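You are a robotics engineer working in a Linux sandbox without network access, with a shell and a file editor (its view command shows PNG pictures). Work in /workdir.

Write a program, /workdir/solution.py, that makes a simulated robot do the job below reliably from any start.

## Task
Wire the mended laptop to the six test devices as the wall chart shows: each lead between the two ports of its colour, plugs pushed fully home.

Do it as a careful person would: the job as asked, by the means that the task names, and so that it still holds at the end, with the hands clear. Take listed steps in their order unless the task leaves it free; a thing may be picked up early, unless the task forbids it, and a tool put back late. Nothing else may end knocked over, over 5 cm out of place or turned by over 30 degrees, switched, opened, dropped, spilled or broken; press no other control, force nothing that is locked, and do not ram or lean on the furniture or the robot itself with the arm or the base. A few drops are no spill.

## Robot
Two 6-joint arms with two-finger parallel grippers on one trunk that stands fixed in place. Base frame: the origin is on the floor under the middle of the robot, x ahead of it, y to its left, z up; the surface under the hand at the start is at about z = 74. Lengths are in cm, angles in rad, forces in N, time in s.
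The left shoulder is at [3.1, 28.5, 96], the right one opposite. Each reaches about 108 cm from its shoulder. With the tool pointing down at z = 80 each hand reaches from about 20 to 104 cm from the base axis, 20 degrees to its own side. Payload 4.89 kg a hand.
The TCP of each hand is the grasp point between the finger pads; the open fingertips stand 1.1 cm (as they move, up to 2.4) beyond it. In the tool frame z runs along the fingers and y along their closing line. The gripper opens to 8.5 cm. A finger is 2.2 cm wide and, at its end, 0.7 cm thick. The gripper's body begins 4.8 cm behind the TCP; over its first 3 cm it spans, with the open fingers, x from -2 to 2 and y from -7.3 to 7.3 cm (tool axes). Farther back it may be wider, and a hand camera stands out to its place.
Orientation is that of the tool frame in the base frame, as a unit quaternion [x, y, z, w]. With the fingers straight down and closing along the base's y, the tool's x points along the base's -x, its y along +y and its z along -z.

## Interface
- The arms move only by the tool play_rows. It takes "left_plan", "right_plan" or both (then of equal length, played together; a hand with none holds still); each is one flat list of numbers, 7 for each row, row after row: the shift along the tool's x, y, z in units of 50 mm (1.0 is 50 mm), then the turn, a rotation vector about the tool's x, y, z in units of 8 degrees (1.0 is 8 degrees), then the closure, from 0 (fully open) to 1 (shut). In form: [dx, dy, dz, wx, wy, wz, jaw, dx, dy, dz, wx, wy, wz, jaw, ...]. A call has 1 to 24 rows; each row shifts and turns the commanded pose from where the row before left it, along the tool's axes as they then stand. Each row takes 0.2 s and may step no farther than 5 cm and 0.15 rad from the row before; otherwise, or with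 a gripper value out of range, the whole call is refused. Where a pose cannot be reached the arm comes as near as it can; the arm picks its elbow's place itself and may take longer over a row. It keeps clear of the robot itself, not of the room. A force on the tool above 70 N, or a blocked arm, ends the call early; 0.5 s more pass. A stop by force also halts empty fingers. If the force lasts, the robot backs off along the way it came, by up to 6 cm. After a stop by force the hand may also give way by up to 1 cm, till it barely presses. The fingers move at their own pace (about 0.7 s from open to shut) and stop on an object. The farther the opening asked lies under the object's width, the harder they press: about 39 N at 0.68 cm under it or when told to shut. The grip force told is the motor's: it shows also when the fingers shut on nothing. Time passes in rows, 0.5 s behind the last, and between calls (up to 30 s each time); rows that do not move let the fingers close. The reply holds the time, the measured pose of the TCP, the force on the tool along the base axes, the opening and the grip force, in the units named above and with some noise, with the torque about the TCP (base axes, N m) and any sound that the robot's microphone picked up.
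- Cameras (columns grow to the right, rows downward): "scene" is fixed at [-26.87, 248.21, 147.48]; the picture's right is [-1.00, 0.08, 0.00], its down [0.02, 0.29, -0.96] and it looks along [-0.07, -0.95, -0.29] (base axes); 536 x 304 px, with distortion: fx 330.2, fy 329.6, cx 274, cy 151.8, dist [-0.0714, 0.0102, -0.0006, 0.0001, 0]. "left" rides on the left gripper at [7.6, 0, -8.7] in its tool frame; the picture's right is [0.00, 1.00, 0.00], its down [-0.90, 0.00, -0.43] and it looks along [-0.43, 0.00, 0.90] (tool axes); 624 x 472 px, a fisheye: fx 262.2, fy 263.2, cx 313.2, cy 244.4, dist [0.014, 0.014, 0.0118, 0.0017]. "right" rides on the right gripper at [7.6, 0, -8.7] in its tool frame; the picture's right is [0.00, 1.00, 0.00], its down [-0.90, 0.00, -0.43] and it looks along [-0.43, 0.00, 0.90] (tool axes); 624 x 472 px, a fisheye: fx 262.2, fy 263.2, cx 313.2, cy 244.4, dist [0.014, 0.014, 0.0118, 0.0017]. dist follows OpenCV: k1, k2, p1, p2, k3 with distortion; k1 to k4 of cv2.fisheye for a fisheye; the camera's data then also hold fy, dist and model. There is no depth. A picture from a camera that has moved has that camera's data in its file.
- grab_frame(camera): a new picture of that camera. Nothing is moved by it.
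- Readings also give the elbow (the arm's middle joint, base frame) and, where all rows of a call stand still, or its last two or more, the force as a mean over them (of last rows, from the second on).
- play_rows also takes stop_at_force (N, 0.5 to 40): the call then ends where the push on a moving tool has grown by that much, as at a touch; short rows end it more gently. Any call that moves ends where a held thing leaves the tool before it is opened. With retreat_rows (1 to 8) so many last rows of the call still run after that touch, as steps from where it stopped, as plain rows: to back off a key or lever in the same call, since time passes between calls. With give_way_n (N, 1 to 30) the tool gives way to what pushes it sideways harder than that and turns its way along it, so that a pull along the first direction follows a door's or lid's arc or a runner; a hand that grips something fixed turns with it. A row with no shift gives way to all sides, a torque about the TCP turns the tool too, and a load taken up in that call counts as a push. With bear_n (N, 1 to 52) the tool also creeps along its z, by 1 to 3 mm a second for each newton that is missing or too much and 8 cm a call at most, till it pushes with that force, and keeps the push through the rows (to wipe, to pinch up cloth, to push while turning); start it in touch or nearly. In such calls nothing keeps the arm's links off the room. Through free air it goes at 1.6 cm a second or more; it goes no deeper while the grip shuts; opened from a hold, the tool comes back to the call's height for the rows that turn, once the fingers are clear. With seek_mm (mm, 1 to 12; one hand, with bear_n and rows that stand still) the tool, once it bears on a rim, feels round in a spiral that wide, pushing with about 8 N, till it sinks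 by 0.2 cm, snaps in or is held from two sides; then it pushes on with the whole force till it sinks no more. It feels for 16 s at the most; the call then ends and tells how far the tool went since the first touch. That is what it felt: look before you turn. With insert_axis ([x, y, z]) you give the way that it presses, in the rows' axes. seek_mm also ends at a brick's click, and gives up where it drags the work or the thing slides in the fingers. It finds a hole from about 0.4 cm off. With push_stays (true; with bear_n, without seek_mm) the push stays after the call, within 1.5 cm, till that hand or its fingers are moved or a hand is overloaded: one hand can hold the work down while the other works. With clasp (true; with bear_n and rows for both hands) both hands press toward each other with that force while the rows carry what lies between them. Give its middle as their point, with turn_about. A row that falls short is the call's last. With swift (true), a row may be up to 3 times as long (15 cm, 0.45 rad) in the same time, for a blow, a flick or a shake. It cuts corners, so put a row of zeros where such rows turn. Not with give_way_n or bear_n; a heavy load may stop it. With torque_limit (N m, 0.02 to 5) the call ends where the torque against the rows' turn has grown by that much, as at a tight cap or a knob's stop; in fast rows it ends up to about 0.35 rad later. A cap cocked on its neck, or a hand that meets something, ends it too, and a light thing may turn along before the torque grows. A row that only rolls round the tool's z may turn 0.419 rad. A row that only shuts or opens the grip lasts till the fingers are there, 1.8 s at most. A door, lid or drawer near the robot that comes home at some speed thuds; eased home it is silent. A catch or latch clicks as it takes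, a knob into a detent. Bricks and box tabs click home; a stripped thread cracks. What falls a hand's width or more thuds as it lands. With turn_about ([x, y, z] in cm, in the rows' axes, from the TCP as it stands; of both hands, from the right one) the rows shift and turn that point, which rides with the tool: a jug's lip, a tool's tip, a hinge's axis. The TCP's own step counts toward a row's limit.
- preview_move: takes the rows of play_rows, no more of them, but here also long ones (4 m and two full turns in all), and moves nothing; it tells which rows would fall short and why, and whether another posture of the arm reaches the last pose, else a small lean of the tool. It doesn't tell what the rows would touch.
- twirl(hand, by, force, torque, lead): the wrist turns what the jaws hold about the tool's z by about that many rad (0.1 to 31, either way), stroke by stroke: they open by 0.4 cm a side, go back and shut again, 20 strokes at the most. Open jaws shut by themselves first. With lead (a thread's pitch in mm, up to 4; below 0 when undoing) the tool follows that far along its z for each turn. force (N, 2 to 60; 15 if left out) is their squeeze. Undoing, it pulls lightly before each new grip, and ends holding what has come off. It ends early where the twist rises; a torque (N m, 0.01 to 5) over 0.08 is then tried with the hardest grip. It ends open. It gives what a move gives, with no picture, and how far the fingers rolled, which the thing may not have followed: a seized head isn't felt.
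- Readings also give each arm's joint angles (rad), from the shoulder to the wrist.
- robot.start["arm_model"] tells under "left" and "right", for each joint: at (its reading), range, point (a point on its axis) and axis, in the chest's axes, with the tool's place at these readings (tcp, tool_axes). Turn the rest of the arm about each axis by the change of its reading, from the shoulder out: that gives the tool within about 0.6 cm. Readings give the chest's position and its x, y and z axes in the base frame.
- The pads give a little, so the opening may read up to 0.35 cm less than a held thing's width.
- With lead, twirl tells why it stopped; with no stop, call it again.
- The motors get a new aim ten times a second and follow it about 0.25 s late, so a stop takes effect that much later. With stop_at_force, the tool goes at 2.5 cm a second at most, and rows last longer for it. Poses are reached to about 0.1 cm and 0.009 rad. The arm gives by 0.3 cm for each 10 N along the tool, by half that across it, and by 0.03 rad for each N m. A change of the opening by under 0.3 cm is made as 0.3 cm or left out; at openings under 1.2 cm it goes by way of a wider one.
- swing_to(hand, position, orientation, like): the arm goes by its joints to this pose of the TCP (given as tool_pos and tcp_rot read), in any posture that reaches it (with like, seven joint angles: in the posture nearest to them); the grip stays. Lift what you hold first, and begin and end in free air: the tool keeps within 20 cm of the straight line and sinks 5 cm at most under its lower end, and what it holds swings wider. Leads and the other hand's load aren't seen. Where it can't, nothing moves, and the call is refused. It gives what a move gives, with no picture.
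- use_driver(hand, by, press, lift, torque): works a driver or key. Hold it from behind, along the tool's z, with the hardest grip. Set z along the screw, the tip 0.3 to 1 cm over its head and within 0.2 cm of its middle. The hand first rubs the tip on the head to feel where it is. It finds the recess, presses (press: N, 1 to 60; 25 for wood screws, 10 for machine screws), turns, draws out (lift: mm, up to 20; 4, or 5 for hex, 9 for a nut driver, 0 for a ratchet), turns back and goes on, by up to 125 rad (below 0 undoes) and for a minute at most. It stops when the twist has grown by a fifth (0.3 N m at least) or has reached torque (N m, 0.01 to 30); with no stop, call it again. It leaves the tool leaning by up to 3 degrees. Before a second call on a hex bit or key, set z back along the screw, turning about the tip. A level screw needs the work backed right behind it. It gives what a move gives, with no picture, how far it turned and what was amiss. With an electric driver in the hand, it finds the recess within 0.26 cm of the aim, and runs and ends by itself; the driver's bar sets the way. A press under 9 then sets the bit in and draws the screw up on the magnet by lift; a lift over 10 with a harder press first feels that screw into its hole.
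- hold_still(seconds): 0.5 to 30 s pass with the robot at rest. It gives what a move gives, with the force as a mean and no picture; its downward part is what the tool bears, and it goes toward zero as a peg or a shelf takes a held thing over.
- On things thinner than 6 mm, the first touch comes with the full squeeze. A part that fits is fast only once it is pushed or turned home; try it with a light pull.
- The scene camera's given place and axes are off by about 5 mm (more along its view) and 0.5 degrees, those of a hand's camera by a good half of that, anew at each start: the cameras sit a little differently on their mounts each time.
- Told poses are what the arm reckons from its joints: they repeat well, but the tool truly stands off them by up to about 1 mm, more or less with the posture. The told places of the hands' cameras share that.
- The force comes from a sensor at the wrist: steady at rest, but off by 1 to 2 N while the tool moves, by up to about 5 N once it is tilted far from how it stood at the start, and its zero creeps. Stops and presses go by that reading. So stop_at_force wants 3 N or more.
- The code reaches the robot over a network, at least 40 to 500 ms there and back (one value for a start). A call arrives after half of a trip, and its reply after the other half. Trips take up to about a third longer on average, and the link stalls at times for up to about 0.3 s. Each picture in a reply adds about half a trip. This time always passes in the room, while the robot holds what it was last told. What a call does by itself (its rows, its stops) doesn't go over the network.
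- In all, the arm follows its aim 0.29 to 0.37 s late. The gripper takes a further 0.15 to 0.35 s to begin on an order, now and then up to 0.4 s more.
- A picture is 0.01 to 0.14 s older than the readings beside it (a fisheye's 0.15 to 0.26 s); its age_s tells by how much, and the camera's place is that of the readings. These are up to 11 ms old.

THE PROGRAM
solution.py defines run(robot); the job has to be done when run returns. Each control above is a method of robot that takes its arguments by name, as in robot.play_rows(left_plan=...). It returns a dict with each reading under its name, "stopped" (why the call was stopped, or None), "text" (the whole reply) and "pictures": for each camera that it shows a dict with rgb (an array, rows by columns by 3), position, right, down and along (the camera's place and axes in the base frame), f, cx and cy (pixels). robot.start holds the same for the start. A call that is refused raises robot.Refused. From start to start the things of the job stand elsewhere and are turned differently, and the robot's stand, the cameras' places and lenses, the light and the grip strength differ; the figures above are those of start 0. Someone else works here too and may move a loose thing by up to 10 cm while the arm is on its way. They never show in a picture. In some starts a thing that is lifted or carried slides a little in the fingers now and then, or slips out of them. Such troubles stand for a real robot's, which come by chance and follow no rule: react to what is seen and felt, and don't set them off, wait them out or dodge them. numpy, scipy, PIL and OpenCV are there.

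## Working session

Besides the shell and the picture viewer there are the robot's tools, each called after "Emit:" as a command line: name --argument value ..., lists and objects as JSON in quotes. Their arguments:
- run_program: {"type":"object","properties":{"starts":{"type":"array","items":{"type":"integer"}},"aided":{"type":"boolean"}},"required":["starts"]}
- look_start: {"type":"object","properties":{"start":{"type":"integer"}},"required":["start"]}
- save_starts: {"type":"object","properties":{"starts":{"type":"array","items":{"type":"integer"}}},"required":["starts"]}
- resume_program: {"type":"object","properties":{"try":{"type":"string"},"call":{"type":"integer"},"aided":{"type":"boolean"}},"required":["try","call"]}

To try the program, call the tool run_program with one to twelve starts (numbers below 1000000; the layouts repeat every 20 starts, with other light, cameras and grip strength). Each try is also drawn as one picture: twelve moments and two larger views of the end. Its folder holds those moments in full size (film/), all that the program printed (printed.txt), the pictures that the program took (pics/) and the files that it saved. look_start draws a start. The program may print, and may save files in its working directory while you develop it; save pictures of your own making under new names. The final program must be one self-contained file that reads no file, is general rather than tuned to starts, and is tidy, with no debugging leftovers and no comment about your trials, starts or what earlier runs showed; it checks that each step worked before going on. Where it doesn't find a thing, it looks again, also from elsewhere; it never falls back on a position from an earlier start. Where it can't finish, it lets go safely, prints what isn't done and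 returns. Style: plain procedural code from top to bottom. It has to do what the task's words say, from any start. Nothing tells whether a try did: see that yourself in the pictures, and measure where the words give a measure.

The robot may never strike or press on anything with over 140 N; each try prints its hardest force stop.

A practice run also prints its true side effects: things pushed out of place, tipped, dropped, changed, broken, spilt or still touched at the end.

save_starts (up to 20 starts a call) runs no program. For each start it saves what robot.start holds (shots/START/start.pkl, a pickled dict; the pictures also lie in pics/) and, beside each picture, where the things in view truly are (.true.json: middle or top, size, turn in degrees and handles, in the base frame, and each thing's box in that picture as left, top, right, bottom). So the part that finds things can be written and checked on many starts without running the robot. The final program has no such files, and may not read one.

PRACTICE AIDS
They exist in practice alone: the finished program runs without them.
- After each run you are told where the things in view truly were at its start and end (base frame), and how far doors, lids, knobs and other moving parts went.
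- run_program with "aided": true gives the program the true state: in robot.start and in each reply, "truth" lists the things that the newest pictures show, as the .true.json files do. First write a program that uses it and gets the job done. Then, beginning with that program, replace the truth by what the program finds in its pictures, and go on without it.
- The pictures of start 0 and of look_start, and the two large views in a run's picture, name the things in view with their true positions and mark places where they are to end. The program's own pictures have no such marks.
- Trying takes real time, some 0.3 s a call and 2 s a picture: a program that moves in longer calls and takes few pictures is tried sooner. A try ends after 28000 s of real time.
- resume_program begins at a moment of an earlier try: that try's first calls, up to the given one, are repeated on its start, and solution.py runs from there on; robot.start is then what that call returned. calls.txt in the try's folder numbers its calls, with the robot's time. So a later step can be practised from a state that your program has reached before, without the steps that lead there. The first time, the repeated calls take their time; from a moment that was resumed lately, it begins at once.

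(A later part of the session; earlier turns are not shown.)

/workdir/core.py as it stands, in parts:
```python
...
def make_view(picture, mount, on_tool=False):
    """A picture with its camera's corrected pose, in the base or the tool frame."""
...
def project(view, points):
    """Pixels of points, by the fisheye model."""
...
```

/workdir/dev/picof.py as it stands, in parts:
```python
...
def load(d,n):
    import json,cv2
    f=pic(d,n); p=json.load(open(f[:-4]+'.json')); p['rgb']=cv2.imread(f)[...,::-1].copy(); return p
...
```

Emit:
run_program --starts '[14,29,37,53]'

```text
start 14: the program ran to its end; ended at 401 s after 290 calls; force stops 0; side effects: none; picture: runs/010_start14/film.png
truly, at the start (base frame, cm): yellow lead middle [53.8, 30.8, 74.3]; yellow plug middle [66.8, 31.7, 74.5], turned -72.0 degrees; yellow plug middle [64.7, 37.9, 74.5], turned -72.0 degrees; blue lead middle [60.0, 12.0, 74.5]; blue plug middle [71.3, 9.6, 74.6], turned -108.0 degrees; blue plug middle [73.3, 15.9, 74.6], turned -108.0 degrees; purple lead middle [53.4, 14.7, 74.3]; purple plug middle [66.0, 17.6, 74.5], turned -62.0 degrees; purple plug middle [63.0, 23.5, 74.5], turned -62.0 degrees; red lead middle [59.5, -19.5, 74.3]; red plug middle [71.9, -17.3, 74.5], turned -92.0 degrees; red plug middle [72.1, -23.6, 74.5], turned -95.0 degrees; white lead middle [58.6, -7.0, 74.3]; white plug middle [72.2, -5.4, 74.5], turned -87.0 degrees; white plug middle [69.8, -11.8, 74.5], turned -99.0 degrees; green lead middle [58.6, -39.0, 74.3]
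truly, at the end (base frame, cm): yellow lead middle [53.8, 30.8, 74.3]; yellow plug middle [66.8, 31.6, 74.5], turned -73.0 degrees; yellow plug middle [64.7, 37.9, 74.5], turned -72.0 degrees; blue lead middle [60.0, 12.0, 74.5]; blue plug middle [71.4, 9.5, 74.6], turned -108.0 degrees; blue plug middle [73.3, 15.9, 74.6], turned -108.0 degrees; purple lead middle [53.3, 14.7, 74.3]; purple plug middle [66.0, 17.6, 74.5], turned -62.0 degrees; purple plug middle [62.8, 23.3, 74.5], turned -62.0 degrees; red lead middle [59.5, -19.6, 74.3]; red plug middle [72.0, -17.4, 74.5], turned -92.0 degrees; red plug middle [72.1, -23.6, 74.5], turned -95.0 degrees; white lead middle [58.6, -7.1, 74.3]; white plug middle [72.2, -5.4, 74.5], turned -88.0 degrees; white plug middle [69.9, -11.8, 74.5], turned -99.0 degrees; green lead middle [58.6, -39.0, 74.3]

start 29: the program ran to its end; ended at 419 s after 299 calls; force stops 0; side effects: none; picture: runs/010_start29/film.png
truly, at the start (base frame, cm): yellow lead middle [49.6, 28.6, 74.4]; yellow plug middle [62.5, 29.7, 74.5], turned -73.0 degrees; yellow plug middle [60.4, 35.9, 74.5], turned -69.0 degrees; blue lead middle [55.2, 6.3, 74.3]; blue plug middle [68.1, 3.7, 74.6], turned -87.0 degrees; blue plug middle [67.7, 10.3, 74.6], turned -87.0 degrees; purple lead middle [50.5, 18.7, 74.3]; purple plug middle [63.1, 15.3, 74.5], turned -91.0 degrees; purple plug middle [63.0, 21.8, 74.5], turned -84.0 degrees; red lead middle [56.7, -24.7, 74.3]; red plug middle [67.4, -19.6, 74.5], turned -82.0 degrees; red plug middle [70.4, -24.4, 74.5], turned -78.0 degrees; white lead middle [58.9, -11.6, 74.3]; white plug middle [71.1, -5.5, 74.5], turned -68.0 degrees; white plug middle [71.3, -12.9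, 74.5], turned -81.0 degrees; green lead middle [54.5, -36.1, 74.3]
truly, at the end (base frame, cm): yellow lead middle [49.5, 28.9, 74.3]; yellow plug middle [62.7, 29.6, 74.5], turned -74.0 degrees; yellow plug middle [60.4, 35.9, 74.5], turned -69.0 degrees; blue lead middle [55.1, 6.3, 74.3]; blue plug middle [68.1, 3.7, 74.6], turned -87.0 degrees; blue plug middle [67.7, 10.3, 74.6], turned -86.0 degrees; purple lead middle [50.4, 18.3, 74.3]; purple plug middle [63.1, 15.3, 74.5], turned -91.0 degrees; purple plug middle [62.9, 21.9, 74.5], turned -83.0 degrees; red lead middle [56.7, -24.8, 74.3]; red plug middle [67.4, -19.6, 74.5], turned -81.0 degrees; red plug middle [70.4, -24.4, 74.5], turned -78.0 degrees; white lead middle [59.0, -11.8, 74.3]; white plug middle [71.2, -5.5, 74.5], turned -68.0 degrees; white plug middle [71.3, -12.9, 74.5], turned -81.0 degrees; green lead middle [54.4, -36.1, 74.3]

start 37: the program ran to its end; ended at 352 s after 290 calls; force stops 0; side effects: none; picture: runs/010_start37/film.png
truly, at the start (base frame, cm): yellow lead middle [50.0, 34.1, 74.3]; yellow plug middle [62.1, 29.4, 74.5], turned -97.0 degrees; yellow plug middle [62.9, 35.9, 74.5], turned -97.0 degrees; blue lead middle [55.4, 11.1, 74.4]; blue plug middle [66.8, 4.2, 74.6], turned -107.0 degrees; blue plug middle [68.4, 10.6, 74.6], turned -106.0 degrees; purple lead middle [56.8, 21.4, 74.4]; purple plug middle [69.4, 18.5, 74.5], turned -89.0 degrees; purple plug middle [69.2, 25.1, 74.5], turned -88.0 degrees; red lead middle [56.1, -23.8, 74.3]; red plug middle [65.4, -14.7, 74.5], turned -60.0 degrees; red plug middle [68.7, -20.4, 74.5], turned -60.0 degrees; white lead middle [55.8, -2.1, 74.3]; white plug middle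 [68.8, -1.7, 74.5], turned -103.0 degrees; white plug middle [67.4, -8.1, 74.5], turned -103.0 degrees; green lead middle [57.2, -36.5, 74.3]
truly, at the end (base frame, cm): yellow lead middle [50.0, 34.1, 74.3]; yellow plug middle [62.2, 29.4, 74.5], turned -97.0 degrees; yellow plug middle [62.9, 35.9, 74.5], turned -97.0 degrees; blue lead middle [55.4, 11.1, 74.4]; blue plug middle [66.8, 4.2, 74.6], turned -108.0 degrees; blue plug middle [68.4, 10.6, 74.6], turned -106.0 degrees; purple lead middle [56.7, 21.2, 74.4]; purple plug middle [69.4, 18.5, 74.5], turned -89.0 degrees; purple plug middle [69.2, 25.1, 74.5], turned -87.0 degrees; red lead middle [56.1, -23.7, 74.3]; red plug middle [65.4, -14.6, 74.5], turned -60.0 degrees; red plug middle [68.7, -20.4, 74.5], turned -60.0 degrees; white lead middle [55.8, -2.1, 74.3]; white plug middle [68.8, -1.7, 74.5], turned -103.0 degrees; white plug middle [67.3, -8.2, 74.5], turned -104.0 degrees; green lead middle [57.2, -36.5, 74.3]

start 53: the program ran to its end; ended at 362 s after 290 calls; force stops 0; side effects: none; picture: runs/010_start53/film.png
truly, at the start (base frame, cm): yellow lead middle [52.5, 36.0, 74.3]; yellow plug middle [62.9, 28.1, 74.5], turned -113.0 degrees; yellow plug middle [65.4, 34.2, 74.5], turned -113.0 degrees; blue lead middle [53.5, 3.0, 74.6]; blue plug middle [67.2, 5.5, 74.7], turned -73.0 degrees; blue plug middle [62.9, 11.6, 74.6], turned -62.0 degrees; purple lead middle [53.4, 19.1, 74.3]; purple plug middle [66.2, 17.1, 74.5], turned -84.0 degrees; purple plug middle [65.6, 23.7, 74.5], turned -84.0 degrees; red lead middle [52.5, -18.1, 74.3]; red plug middle [65.1, -15.0, 74.5], turned -91.0 degrees; red plug middle [65.0, -21.6, 74.5], turned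 -91.0 degrees; white lead middle [53.7, 0.3, 74.3]; white plug middle [66.9, -0.2, 74.5], turned -111.0 degrees; white plug middle [64.5, -6.5, 74.5], turned -104.0 degrees; green lead middle [54.2, -35.3, 74.3]
truly, at the end (base frame, cm): yellow lead middle [52.5, 35.9, 74.3]; yellow plug middle [63.0, 28.1, 74.5], turned -113.0 degrees; yellow plug middle [65.4, 34.2, 74.5], turned -113.0 degrees; blue lead middle [53.6, 2.9, 74.6]; blue plug middle [67.2, 5.5, 74.7], turned -73.0 degrees; blue plug middle [63.0, 11.6, 74.6], turned -62.0 degrees; purple lead middle [53.4, 19.1, 74.3]; purple plug middle [66.2, 17.1, 74.5], turned -84.0 degrees; purple plug middle [65.6, 23.6, 74.5], turned -84.0 degrees; red lead middle [52.5, -18.3, 74.3]; red plug middle [65.1, -15.0, 74.5], turned -91.0 degrees; red plug middle [65.1, -21.7, 74.5], turned -91.0 degrees; white lead middle [53.8, 0.4, 74.3]; white plug middle [66.9, -0.2, 74.5], turned -110.0 degrees; white plug middle [64.8, -6.7, 74.5], turned -105.0 degrees; green lead middle [54.2, -35.3, 74.3]
```

```bash
cd /workdir
cat > /tmp/t5.py <<'EOF'
import sys,pickle; sys.path[:0]=['/workdir','/workdir/dev']
from core import *
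R={s:[r for r in pickle.load(open(f'/workdir/runs/010_start{s}/rec.pkl','rb')) if isinstance(r,dict)] for s in (14,29,37,53)}
def crop(r,k):
    v=make_view(r['pics'][k],r['mount'],on_tool=True); c=project(v,np.array([-0.25,0,2.25]))
    return cv2.resize(cv2.getRectSubPix(v['rgb'],(52,100),(c[0],c[1]-4)),None,fx=2.4,fy=2.4,interpolation=cv2.INTER_CUBIC)[...,::-1]
rows=[]
for c,ss in (('white',(14,29)),('white',(37,53)),('green',(14,53)),('yellow',(37,53)),('blue',(37,29))):
    rows.append(np.hstack([crop(r,1) for s in ss for r in sorted([r for r in R[s] if r['colour']==c],key=lambda r:-r['lean'])]))
W=max(r.shape[1] for r in rows)
cv2.imwrite('/workdir/v/m.png',np.vstack([cv2.copyMakeBorder(r,0,0,0,W-r.shape[1],0) for r in rows]))
EOF
python /tmp/t5.py
```

```text
(no output)
```

View /workdir/v/m.png

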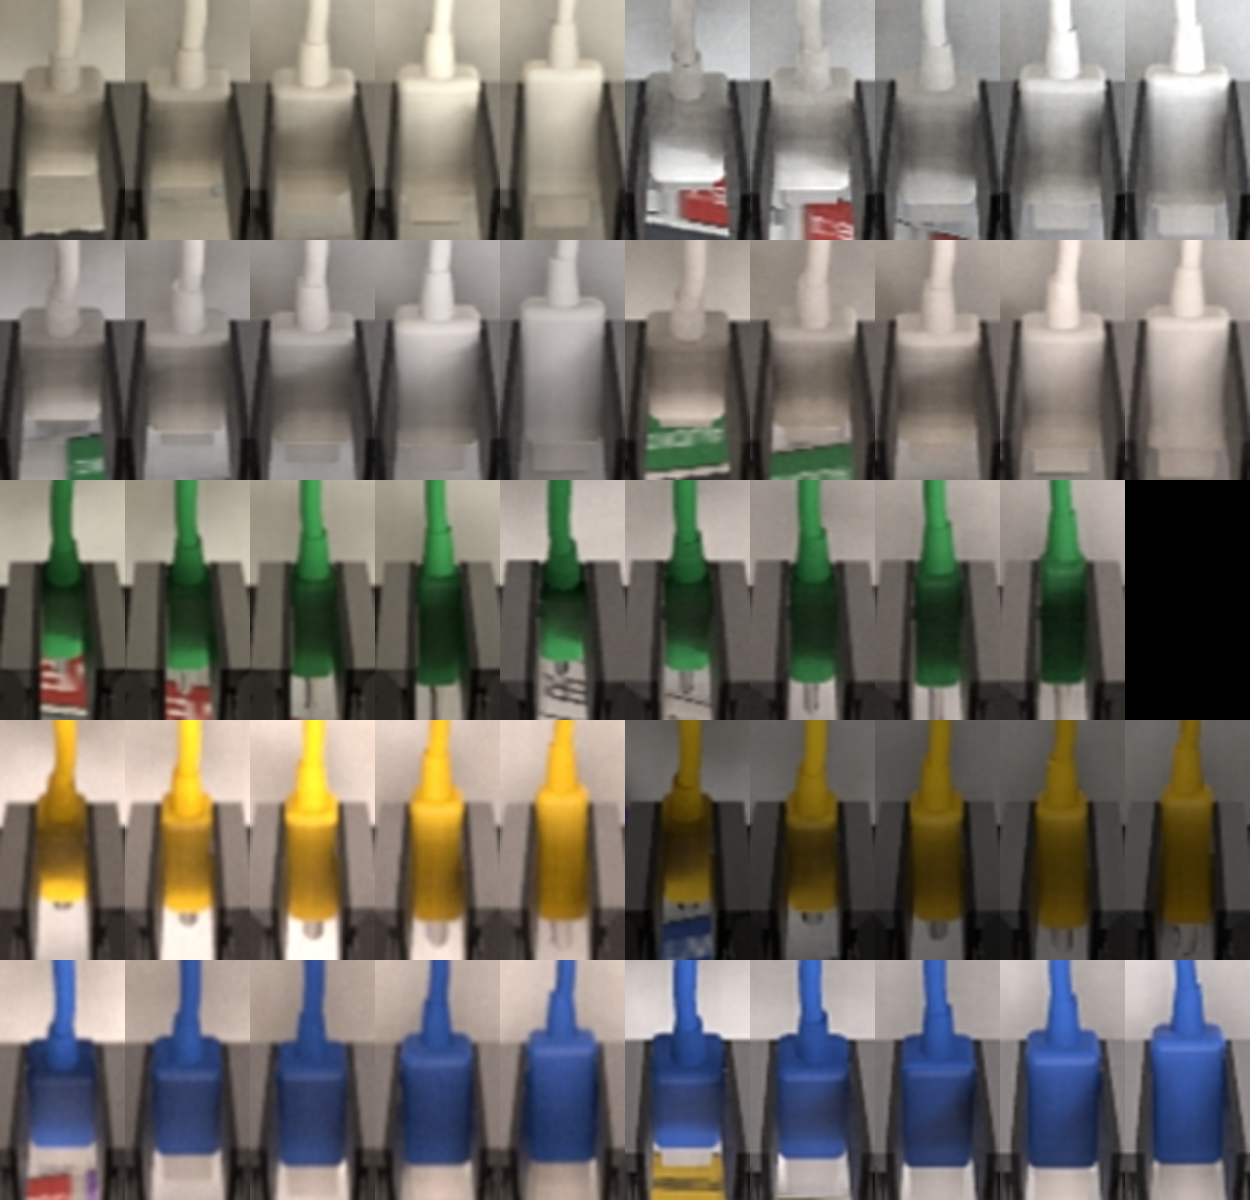

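```bash
cd /workdir && cat build.sh && wc -l src/*.py && cat src/a_const.py src/b_camera.py
```

```text
#!/bin/bash
# usage: build.sh [dev wrapper]  -> solution.py
cd /workdir
python - "$@" <<'PY'
import sys,glob
parts=[open(f).read().strip('\n') for f in sorted(glob.glob('src/*.py'))]
core='\n\n\n'.join(parts)+'\n'
open('core.py','w').write(core)
open('solution.py','w').write(core+''.join('\n\n'+open(f).read() for f in sys.argv[1:]))
PY
   84 src/a_const.py
  129 src/b_camera.py
  125 src/c_rig.py
  215 src/d_plugs.py
   79 src/e_motion.py
  241 src/f_job.py
  873 total
"""Wire the laptop to its six test devices.

Each hand calibrates its camera on its own fingers, measures the ports on its
side of the rack, and then takes the plugs one at a time: look from above, free
the plug if another lead is in the way, grip, carry, push home, check.
Lengths are in cm, angles in degrees unless a name says otherwise.
"""
import math

import cv2
import numpy as np
from scipy.ndimage import gaussian_filter, map_coordinates
from scipy.optimize import least_squares, linear_sum_assignment
from scipy.spatial.transform import Rotation

# ---------------------------------------------------------------- the things

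BENCH_Z = 74.0
UP = np.array([0.0, 0.0, 1.0])

# Hue (degrees) and chroma of each lead, relative to the bench. White has neither.
TINTS = {"yellow": (82, 0.45), "red": (31, 0.70), "purple": (-62, 0.42),
         "blue": (-108, 0.62), "green": (158, 0.55)}

# Length, width and height of each plug's body and of its metal tip.
BODY = {"yellow": (3.0, 1.1, 1.1), "blue": (2.9, 1.5, 1.3), "purple": (3.0, 2.1, 1.1),
        "red": (3.0, 1.7, 1.0), "white": (3.0, 1.7, 1.0), "green": (2.7, 1.0, 1.0)}
TIP = {"yellow": (0.9, 0.55, 0.55), "blue": (1.2, 1.2, 0.85), "purple": (0.9, 1.4, 0.45),
       "red": (0.9, 1.2, 0.45), "white": (0.9, 1.2, 0.45), "green": (1.4, 0.35, 0.35)}
ROUND_TIPS = ("yellow", "green")
COLOURS = tuple(BODY)
BOOT = 0.9              # strain relief behind the body
CABLE = 0.4             # its thickness
CABLE_LENGTH = 42.0

# The rack's frame: origin on the bench under the middle of the port face,
# x into the rack, y along it, z up. A coloured label sits under every port.
LAPTOP_SLOTS = (-10.0, -6.0, -2.0, 2.0, 6.0, 10.0)
DEVICE_SLOTS = (-38.5, -30.2, -22.0, 22.0, 30.2, 38.5)
PORT_HEIGHT = 4.35
LABEL_HEIGHT = 1.55
RACK_HALF_LENGTH = 44.0
RACK_TOP = 7.0
DEVICE_TOPS = {"green": 13.8, "purple": 12.0, "yellow": 8.6}

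# ----------------------------------------------------------------- the hands

SIDES = {"right": -1, "left": 1}
FINGERS_DOWN = np.diag([-1.0, 1.0, -1.0])
FULL_GAP = 8.53
FINGER_REACH = 2.42     # nearly shut fingertips, beyond the TCP
FINGER_HALF = 1.1
FINGER_THICK = 0.7
PLAY = 0.45             # between each finger and a thing about to be gripped
GRIP_BACK = 1.75        # from the front of a plug's body to the middle of the pads
WRIST_RANGE = 130.0     # of the hand's heading
LEAN = 12.0             # keeps the gripper's body off the tall devices

CAMERA_AT = np.array([7.63, 0.0, -8.66])
CAMERA_AXES = np.array([[0, 1, 0], [-0.9028, 0, -0.43], [-0.43, 0, 0.9028]])

# Straight pieces of the open gripper's outline (tool frame, one finger's side).
OUTLINE = np.array([
    [[-1.095, -4.265, 0.586], [-1.099, -4.265, -2.344]],
    [[0.622, -4.265, 1.056], [-0.498, -4.265, 1.054]],
    [[0.980, -4.829, 0.857], [1.010, -4.322, 0.815]],
    [[0.717, -5.582, -2.137], [0.697, -5.585, -0.071]],
    [[1.677, -3.121, -4.744], [1.743, -2.119, -5.920]],
    [[1.797, -2.809, -6.911], [1.779, -3.861, -5.680]],
    [[1.245, -7.051, -6.297], [1.228, -7.326, -4.280]],
    [[-1.177, -6.171, -4.274], [-1.144, -5.831, -6.726]],
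    [[1.103, -1.372, -4.940], [1.099, -0.719, -4.947]]])

# Boxes (x, y and z ranges, tool frame) that hold the nearly shut hand.
HAND_BOXES = (((-1.1, 1.1), (-2.9, 2.9), (-1.5, 2.4)),
              ((-2.0, 2.0), (-4.5, 4.5), (-4.0, -1.5)),
              ((-2.0, 2.0), (-6.8, 6.8), (-10.0, -4.0)),
              ((-5.8, 3.8), (-3.8, 3.8), (-12.5, -8.3)),
              ((6.0, 10.0), (-1.8, 1.8), (-12.0, -8.0)))



FINGER_ROW = 258        # the gripper never shows above this row of its camera's picture
GRAIN = 0.125           # cell of the bench maps
# ------------------------------------------------------------------ geometry

def turn(axis, degrees):
    return Rotation.from_euler(axis, degrees, degrees=True).as_matrix()


def heading_axes(heading):
    """Unit vectors ahead and to the left for a heading on the bench."""
    frame = turn("z", heading)
    return frame[:, 0], frame[:, 1]


def tool_frame(heading, lean):
    """Fingers down, closing across the heading, their tips leaning ahead."""
    return turn("z", heading) @ turn("y", -lean) @ FINGERS_DOWN


def pose_on_bench(place, heading, lean):
    """The tool's pose with the fingertips just touching the bench at a place."""
    frame = tool_frame(heading, lean)
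    tips = [*place, BENCH_Z + FINGER_HALF * math.sin(math.radians(lean))]
    return tips - FINGER_REACH * frame[:, 2], frame


def wrap(degrees):
    return (degrees + 180.0) % 360.0 - 180.0


def box_corners(xs, ys, zs):
    return np.array([[x, y, z] for x in xs for y in ys for z in zs], float)


# ------------------------------------------------------------------- cameras

def make_view(picture, mount, on_tool=False):
    """A picture with its camera's corrected pose, in the base or the tool frame."""
    told = np.array([picture["right"], picture["down"], picture["along"]], float)
    axes, at = (CAMERA_AXES, CAMERA_AT) if on_tool else (told, np.array(picture["position"]))
    return {"rgb": picture["rgb"], "dist": np.array(picture["dist"], float),
            "focal": np.array([picture["f"], picture["fy"]]),
            "centre": np.array([picture["cx"], picture["cy"]]) - 0.5,
            "at": at + axes.T @ CAMERA_AXES @ mount[:3],
            "axes": Rotation.from_rotvec(mount[3:6]).as_matrix() @ axes}


def project(view, points):
    """Pixels of points, by the fisheye model."""
    local = (np.asarray(points, float) - view["at"]) @ view["axes"].T
    radius = np.hypot(local[..., 0], local[..., 1]) + 1e-12
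    angle = np.arctan2(radius, local[..., 2])
    bent = angle * np.polyval([*view["dist"][::-1], 1.0], angle * angle)
    return view["centre"] + view["focal"] * local[..., :2] * (bent / radius)[..., None]


def sample(image, pixels):
    return map_coordinates(image, [pixels[..., 1], pixels[..., 0]], order=1, mode="constant")


def resample(view, points):
    """The colours that the camera sees at a grid of points."""
    pixels = project(view, points).astype(np.float32)
    return cv2.remap(view["rgb"].astype(np.float32), pixels[..., 0], pixels[..., 1], cv2.INTER_LINEAR)


def brightness(view):
    return gaussian_filter(view["rgb"].astype(float).mean(axis=2), 0.6)


def peak_offset(before, peak, after):
    """Where a parabola through three even samples tops, in steps from the middle one."""
    return np.clip(0.5 * (before - after) / np.minimum(before - 2 * peak + after, -1e-9), -1, 1)


def find_edges(image, points, normals, reach):
    """The steepest rise of the image along each normal, and its size."""
    steps = np.arange(-reach - 1, reach + 1.01, 0.25)
    values = sample(image, points[:, None] + normals[:, None] * steps[:, None])
    rise = values[:, 8:] - values[:, :-8]
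    best = np.clip(rise.argmax(axis=1), 1, rise.shape[1] - 2)
    before, peak, after = (rise[np.arange(len(best)), best + k] for k in (-1, 0, 1))
    offset = steps[4 + best] + 0.25 * peak_offset(before, peak, after)
    return points + normals * offset[:, None], peak


def fit_mount(picture):
    """The camera's shift and turn on its mount, from the open gripper's outline; or None."""
    lines = np.concatenate([OUTLINE, OUTLINE[:, ::-1] * [1, -1, 1]])
    along = np.repeat(lines[:, 1] - lines[:, 0], 8, axis=0)
    share = np.tile(np.linspace(0, 1, 8), len(lines))[:, None]
    points = np.repeat(lines[:, 0], 8, axis=0) + along * share
    spread = np.array([0.36, 0.34, 0.55, 0.005, 0.005, 0.005, 0.5])
    mount = np.zeros(7)     # the last entry is how far the outline seems swollen, in pixels
    grey = brightness(make_view(picture, mount))
    for reach in (16, 10, 6, 3, 2):
        view = make_view(picture, mount, on_tool=True)
        pixels = project(view, points)
        tangents = project(view, points + 1e-3 * along) - pixels
        normals = tangents[:, ::-1] * [1, -1] / np.linalg.norm(tangents, axis=1)[:, None]
        edges, rise = find_edges(grey, pixels, normals, reach)

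        def misfit(trial):
            moved = project(make_view(picture, trial, on_tool=True), points)
            return np.r_[(((moved - edges) * normals).sum(axis=1) + trial[6])[rise > 25], trial / spread]

        fit = least_squares(misfit, mount, loss="cauchy", f_scale=max(0.3, reach / 5), x_scale=spread)
        mount = fit.x
    return mount if np.sum(np.abs(fit.fun[:-7]) < 0.6) > 0.72 * len(points) else None


def tint_maps(ratio, most=1.0):
    """How fully each pixel shows each lead's colour, given colours relative to grey."""
    red, green, blue = np.moveaxis(ratio, -1, 0)
    level = np.maximum(ratio.mean(axis=-1), 0.3)
    a = (red - green) / math.sqrt(2) / level
    b = (red + green - 2 * blue) / math.sqrt(6) / level
    hue, chroma = np.degrees(np.arctan2(b, a)), np.hypot(a, b)
    return {colour: np.clip((28 - np.abs(wrap(hue - own_hue))) / 10, 0, 1)
            * np.clip((chroma - 0.05) / (0.8 * own_chroma), 0, most)
            for colour, (own_hue, own_chroma) in TINTS.items()}


def grey_balanced(view):
    """The picture relative to the colour of its light, plain parts."""
    rgb = view["rgb"].astype(np.float32)
    pixels = rgb[::4, ::4].reshape(-1, 3)
    level = pixels.mean(axis=1)
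    return rgb / np.median(pixels[level >= np.percentile(level, 60)], axis=0)
```

```bash
cd /workdir && cat src/c_rig.py src/e_motion.py
```

```text
# ------------------------------------------------------------------ the rack

def rack_point(rack, local):
    return rack["origin"] + np.asarray(local, float) @ turn("z", rack["heading"]).T


def rack_local(rack, points):
    return (np.asarray(points, float) - rack["origin"]) @ turn("z", rack["heading"])


def label_points(slots):
    """Rack points near the upper and lower edge of each label, where no lettering is."""
    return np.array([[[0, slot + (2.3 if abs(slot) > 15 else 1.1) * across, LABEL_HEIGHT + up]
                      for across in (-1, 0, 1) for up in (-0.8, 0.8)] for slot in slots])


def find_rack(views):
    """Place the rack by its row of labels and read their colours; or None."""
    slots = LAPTOP_SLOTS + DEVICE_SLOTS
    labels = label_points(slots)
    tints = [tint_maps(grey_balanced(view)) for view in views]
    tinted = [gaussian_filter(np.max(list(maps.values()), axis=0), 0.7) for maps in tints]
    gaps = np.array([[0, side * y, LABEL_HEIGHT] for side in (-1, 1) for y in (13, 15, 17, 26.1, 34.35)])
    probes = np.vstack([labels.reshape(-1, 3), gaps])
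    weights = np.r_[np.ones(labels.size // 3), np.full(len(gaps), -3.0)]

    best = np.array([80.0, 0.0, 0.0])
    for span, step in (((22, 24, 12), (1.0, 1.0, 3.0)), ((1.5, 1.5, 3), (0.25, 0.25, 0.5))):
        xs, ys, headings = (mid + np.arange(-s, s + 1e-6, d) for mid, s, d in zip(best, span, step))
        origins = box_corners(xs, ys, [BENCH_Z])
        scores = np.zeros((len(headings), len(origins)))
        for i, heading in enumerate(headings):
            points = origins[:, None] + probes @ turn("z", heading).T
            for view, image in zip(views, tinted):
                scores[i] += sample(image, project(view, points)) @ weights
        i, j = np.unravel_index(scores.argmax(), scores.shape)
        best = np.array([*origins[j, :2], headings[i]])
    rack = {"origin": np.array([best[0], best[1], BENCH_Z]), "heading": best[2], "ports": []}

    for group in (LAPTOP_SLOTS, DEVICE_SLOTS):
        points = rack_point(rack, label_points(group))
        match = np.max([[sample(maps[colour], project(view, points)).mean(axis=1) for colour in TINTS]
                        for view, maps in zip(views, tints)], axis=0)
        match = np.vstack([match, 1 - match.max(axis=0)])
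        for row, column in zip(*linear_sum_assignment(-match)):
            if match[row, column] < 0.4:
                return None
            rack["ports"].append({"colour": [*TINTS, "white"][row], "slot": group[column],
                                  "place": None, "filled": False})
    return rack


def spot_port(view, rack, port, centre, reach):
    """The pixel of a port's middle, looked for round a point of the port face; or None."""
    grain = 0.025
    _, width, height = TIP[port["colour"]]
    half = np.array([width, height]) / 2 + 0.03
    size = np.ceil((half + 0.17) / grain).astype(int)
    y, z = np.meshgrid(*(np.arange(-n, n + 1) * grain for n in size))
    if port["colour"] in ROUND_TIPS:
        outside = np.hypot(y, z) - half[0]
    else:
        outside = np.maximum(np.abs(y) - half[0], np.abs(z) - half[1])
    pattern = np.where(outside < 0, 0.0, np.where(outside < 0.09, 1.0, 0.5)).astype(np.float32)
    pattern = cv2.GaussianBlur(pattern, (0, 0), 1.8)

    size = size + int(reach / grain)
    y, z = np.meshgrid(*(np.arange(-n, n + 1) * grain for n in size))
    left = heading_axes(rack["heading"])[1]
    face = resample(view, centre + y[..., None] * left + z[..., None] * UP).mean(axis=2)
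    match = cv2.matchTemplate(face, pattern, cv2.TM_CCOEFF_NORMED)
    row, column = np.unravel_index(match[1:-1, 1:-1].argmax(), match[1:-1, 1:-1].shape)
    near = match[row:row + 3, column:column + 3]
    if near[1, 1] < 0.6 or near.max() > near[1, 1]:
        return None
    shift_y = column + 1 + peak_offset(*near[1]) - match.shape[1] // 2
    shift_z = row + 1 + peak_offset(*near[:, 1]) - match.shape[0] // 2
    return project(view, centre + grain * (shift_y * left + shift_z * UP))


def fit_ports(view, rack, ports):
    """Refit the rack's pose to the ports in one close picture; or None."""
    local = np.array([[0, port["slot"], PORT_HEIGHT] for port in ports])
    middle = local.mean(axis=0)
    spread = np.array([1.0, 1.0, 0.3, 1.0])

    def moved(change):
        heading = rack["heading"] + change[3]
        origin = rack_point(rack, middle) + change[:3] - turn("z", heading) @ middle
        return dict(rack, origin=origin, heading=heading)

    change = np.zeros(4)
    for reach in (0.9, 0.25):
        guess = moved(change)
        spots = [spot_port(view, guess, port, centre, reach)
                 for port, centre in zip(ports, rack_point(guess, local))]
        seen = [i for i, spot in enumerate(spots) if spot is not None]
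        if len(seen) < 3:
            return None

        def misfit(trial):
            pixels = project(view, rack_point(moved(trial), local[seen]))
            return np.r_[(pixels - [spots[i] for i in seen]).ravel(), 0.2 * trial / spread]

        fit = least_squares(misfit, change, loss="soft_l1", f_scale=0.4)
        change = fit.x
    errors = np.linalg.norm(fit.fun[:-4].reshape(-1, 2), axis=1)
    return moved(change) if np.sum(errors < 0.8) >= max(3, len(seen) - 1) else None


def hand_clears(rack, position, frame, margin=0.6):
    """Whether the hand in this pose keeps off the rack and what stands on it."""
    points = np.vstack([box_corners(*(np.linspace(low, high, 5) for low, high in box)) for box in HAND_BOXES])
    x, y, z = rack_local(rack, position + points @ frame.T).T
    top = np.where(np.abs(y) < RACK_HALF_LENGTH + margin, RACK_TOP, -np.inf)
    for port in rack["ports"]:
        if port["slot"] in DEVICE_SLOTS:
            top[np.abs(y - port["slot"]) < 4.2 + margin] = DEVICE_TOPS.get(port["colour"], RACK_TOP)
    hits = (x > -margin) & (z < top + margin)
    for port in rack["ports"]:
        if port["filled"]:
            hits |= (x > -5.0) & (np.abs(y - port["slot"]) < 1.5) & (z < PORT_HEIGHT + 1.0)
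    return not hits.any()


# -------------------------------------------------------------------- motion

def pose(arm):
    reading, name = arm["state"]["reading"], arm["name"]
    return (np.array(reading[name + "_tool_pos"], float),
            Rotation.from_quat(reading[name + "_tcp_rot"]).as_matrix())


def finger_gap(arm):
    return arm["state"]["reading"][arm["name"] + "_finger_gap"]


def tool_force(arm):
    return np.array(arm["state"]["reading"][arm["name"] + "_ft_force"], float)


def set_gap(arm, gap):
    """The opening for the rows that follow."""
    arm["jaw"] = float(np.clip(1 - gap / FULL_GAP, 0, 1))


def plan_rows(arm, waypoints, step=4.5):
    """Rows that lead straight through the poses."""
    rows = []
    position, frame = pose(arm)
    for goal, goal_frame in waypoints:
        shift = np.asarray(goal, float) - position
        twist = Rotation.from_matrix(frame.T @ goal_frame).as_rotvec()
        count = max(1, math.ceil(np.linalg.norm(shift) / step), math.ceil(np.linalg.norm(twist) / 0.14))
        for _ in range(count):
            rows.append([*(frame.T @ shift / count / 5.0), *(np.degrees(twist) / count / 8.0), arm["jaw"]])
            frame = frame @ Rotation.from_rotvec(twist / count).as_matrix()
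        position = np.asarray(goal, float)
    return rows


def still_rows(arm, count):
    return [[0, 0, 0, 0, 0, 0, arm["jaw"]]] * count


def play(plans, **limits):
    """Play (arm, rows) pairs together. True if all rows ran."""
    count = max(len(rows) for _, rows in plans)
    state = plans[0][0]["state"]
    for first in range(0, count, 24):
        flat = {arm["name"] + "_plan":
                [float(value) for row in (rows + still_rows(arm, count - len(rows)))[first:first + 24]
                 for value in row]
                for arm, rows in plans}
        state["reading"] = state["robot"].play_rows(**flat, **limits)
        state["snaps"] += "snap" in state["reading"]["text"]
        if state["reading"]["stopped"]:
            return False
    return True


def move(arm, *waypoints, step=4.5, rest=0, **limits):
    """Go through the poses, then stand for some rows. True if nothing stopped it."""
    return play([(arm, plan_rows(arm, waypoints, step) + still_rows(arm, rest))], **limits)


def nudge(arm, shift, rows=1, rest=0, **limits):
    """Shift the aim of the hand, whatever load it bears."""
    row = [*(pose(arm)[1].T @ shift / rows / 5.0), 0, 0, 0, arm["jaw"]]
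    return play([(arm, [row] * rows + still_rows(arm, rest))], **limits)


def move_both(arms, poses, rest=1):
    return play([(arm, plan_rows(arm, [goal]) + still_rows(arm, rest)) for arm, goal in zip(arms, poses)])


def snapshot(arm):
    return arm["state"]["robot"].grab_frame(camera=arm["name"])["pictures"][arm["name"]]


def look(arm):
    return make_view(snapshot(arm), arm["mount"])
```

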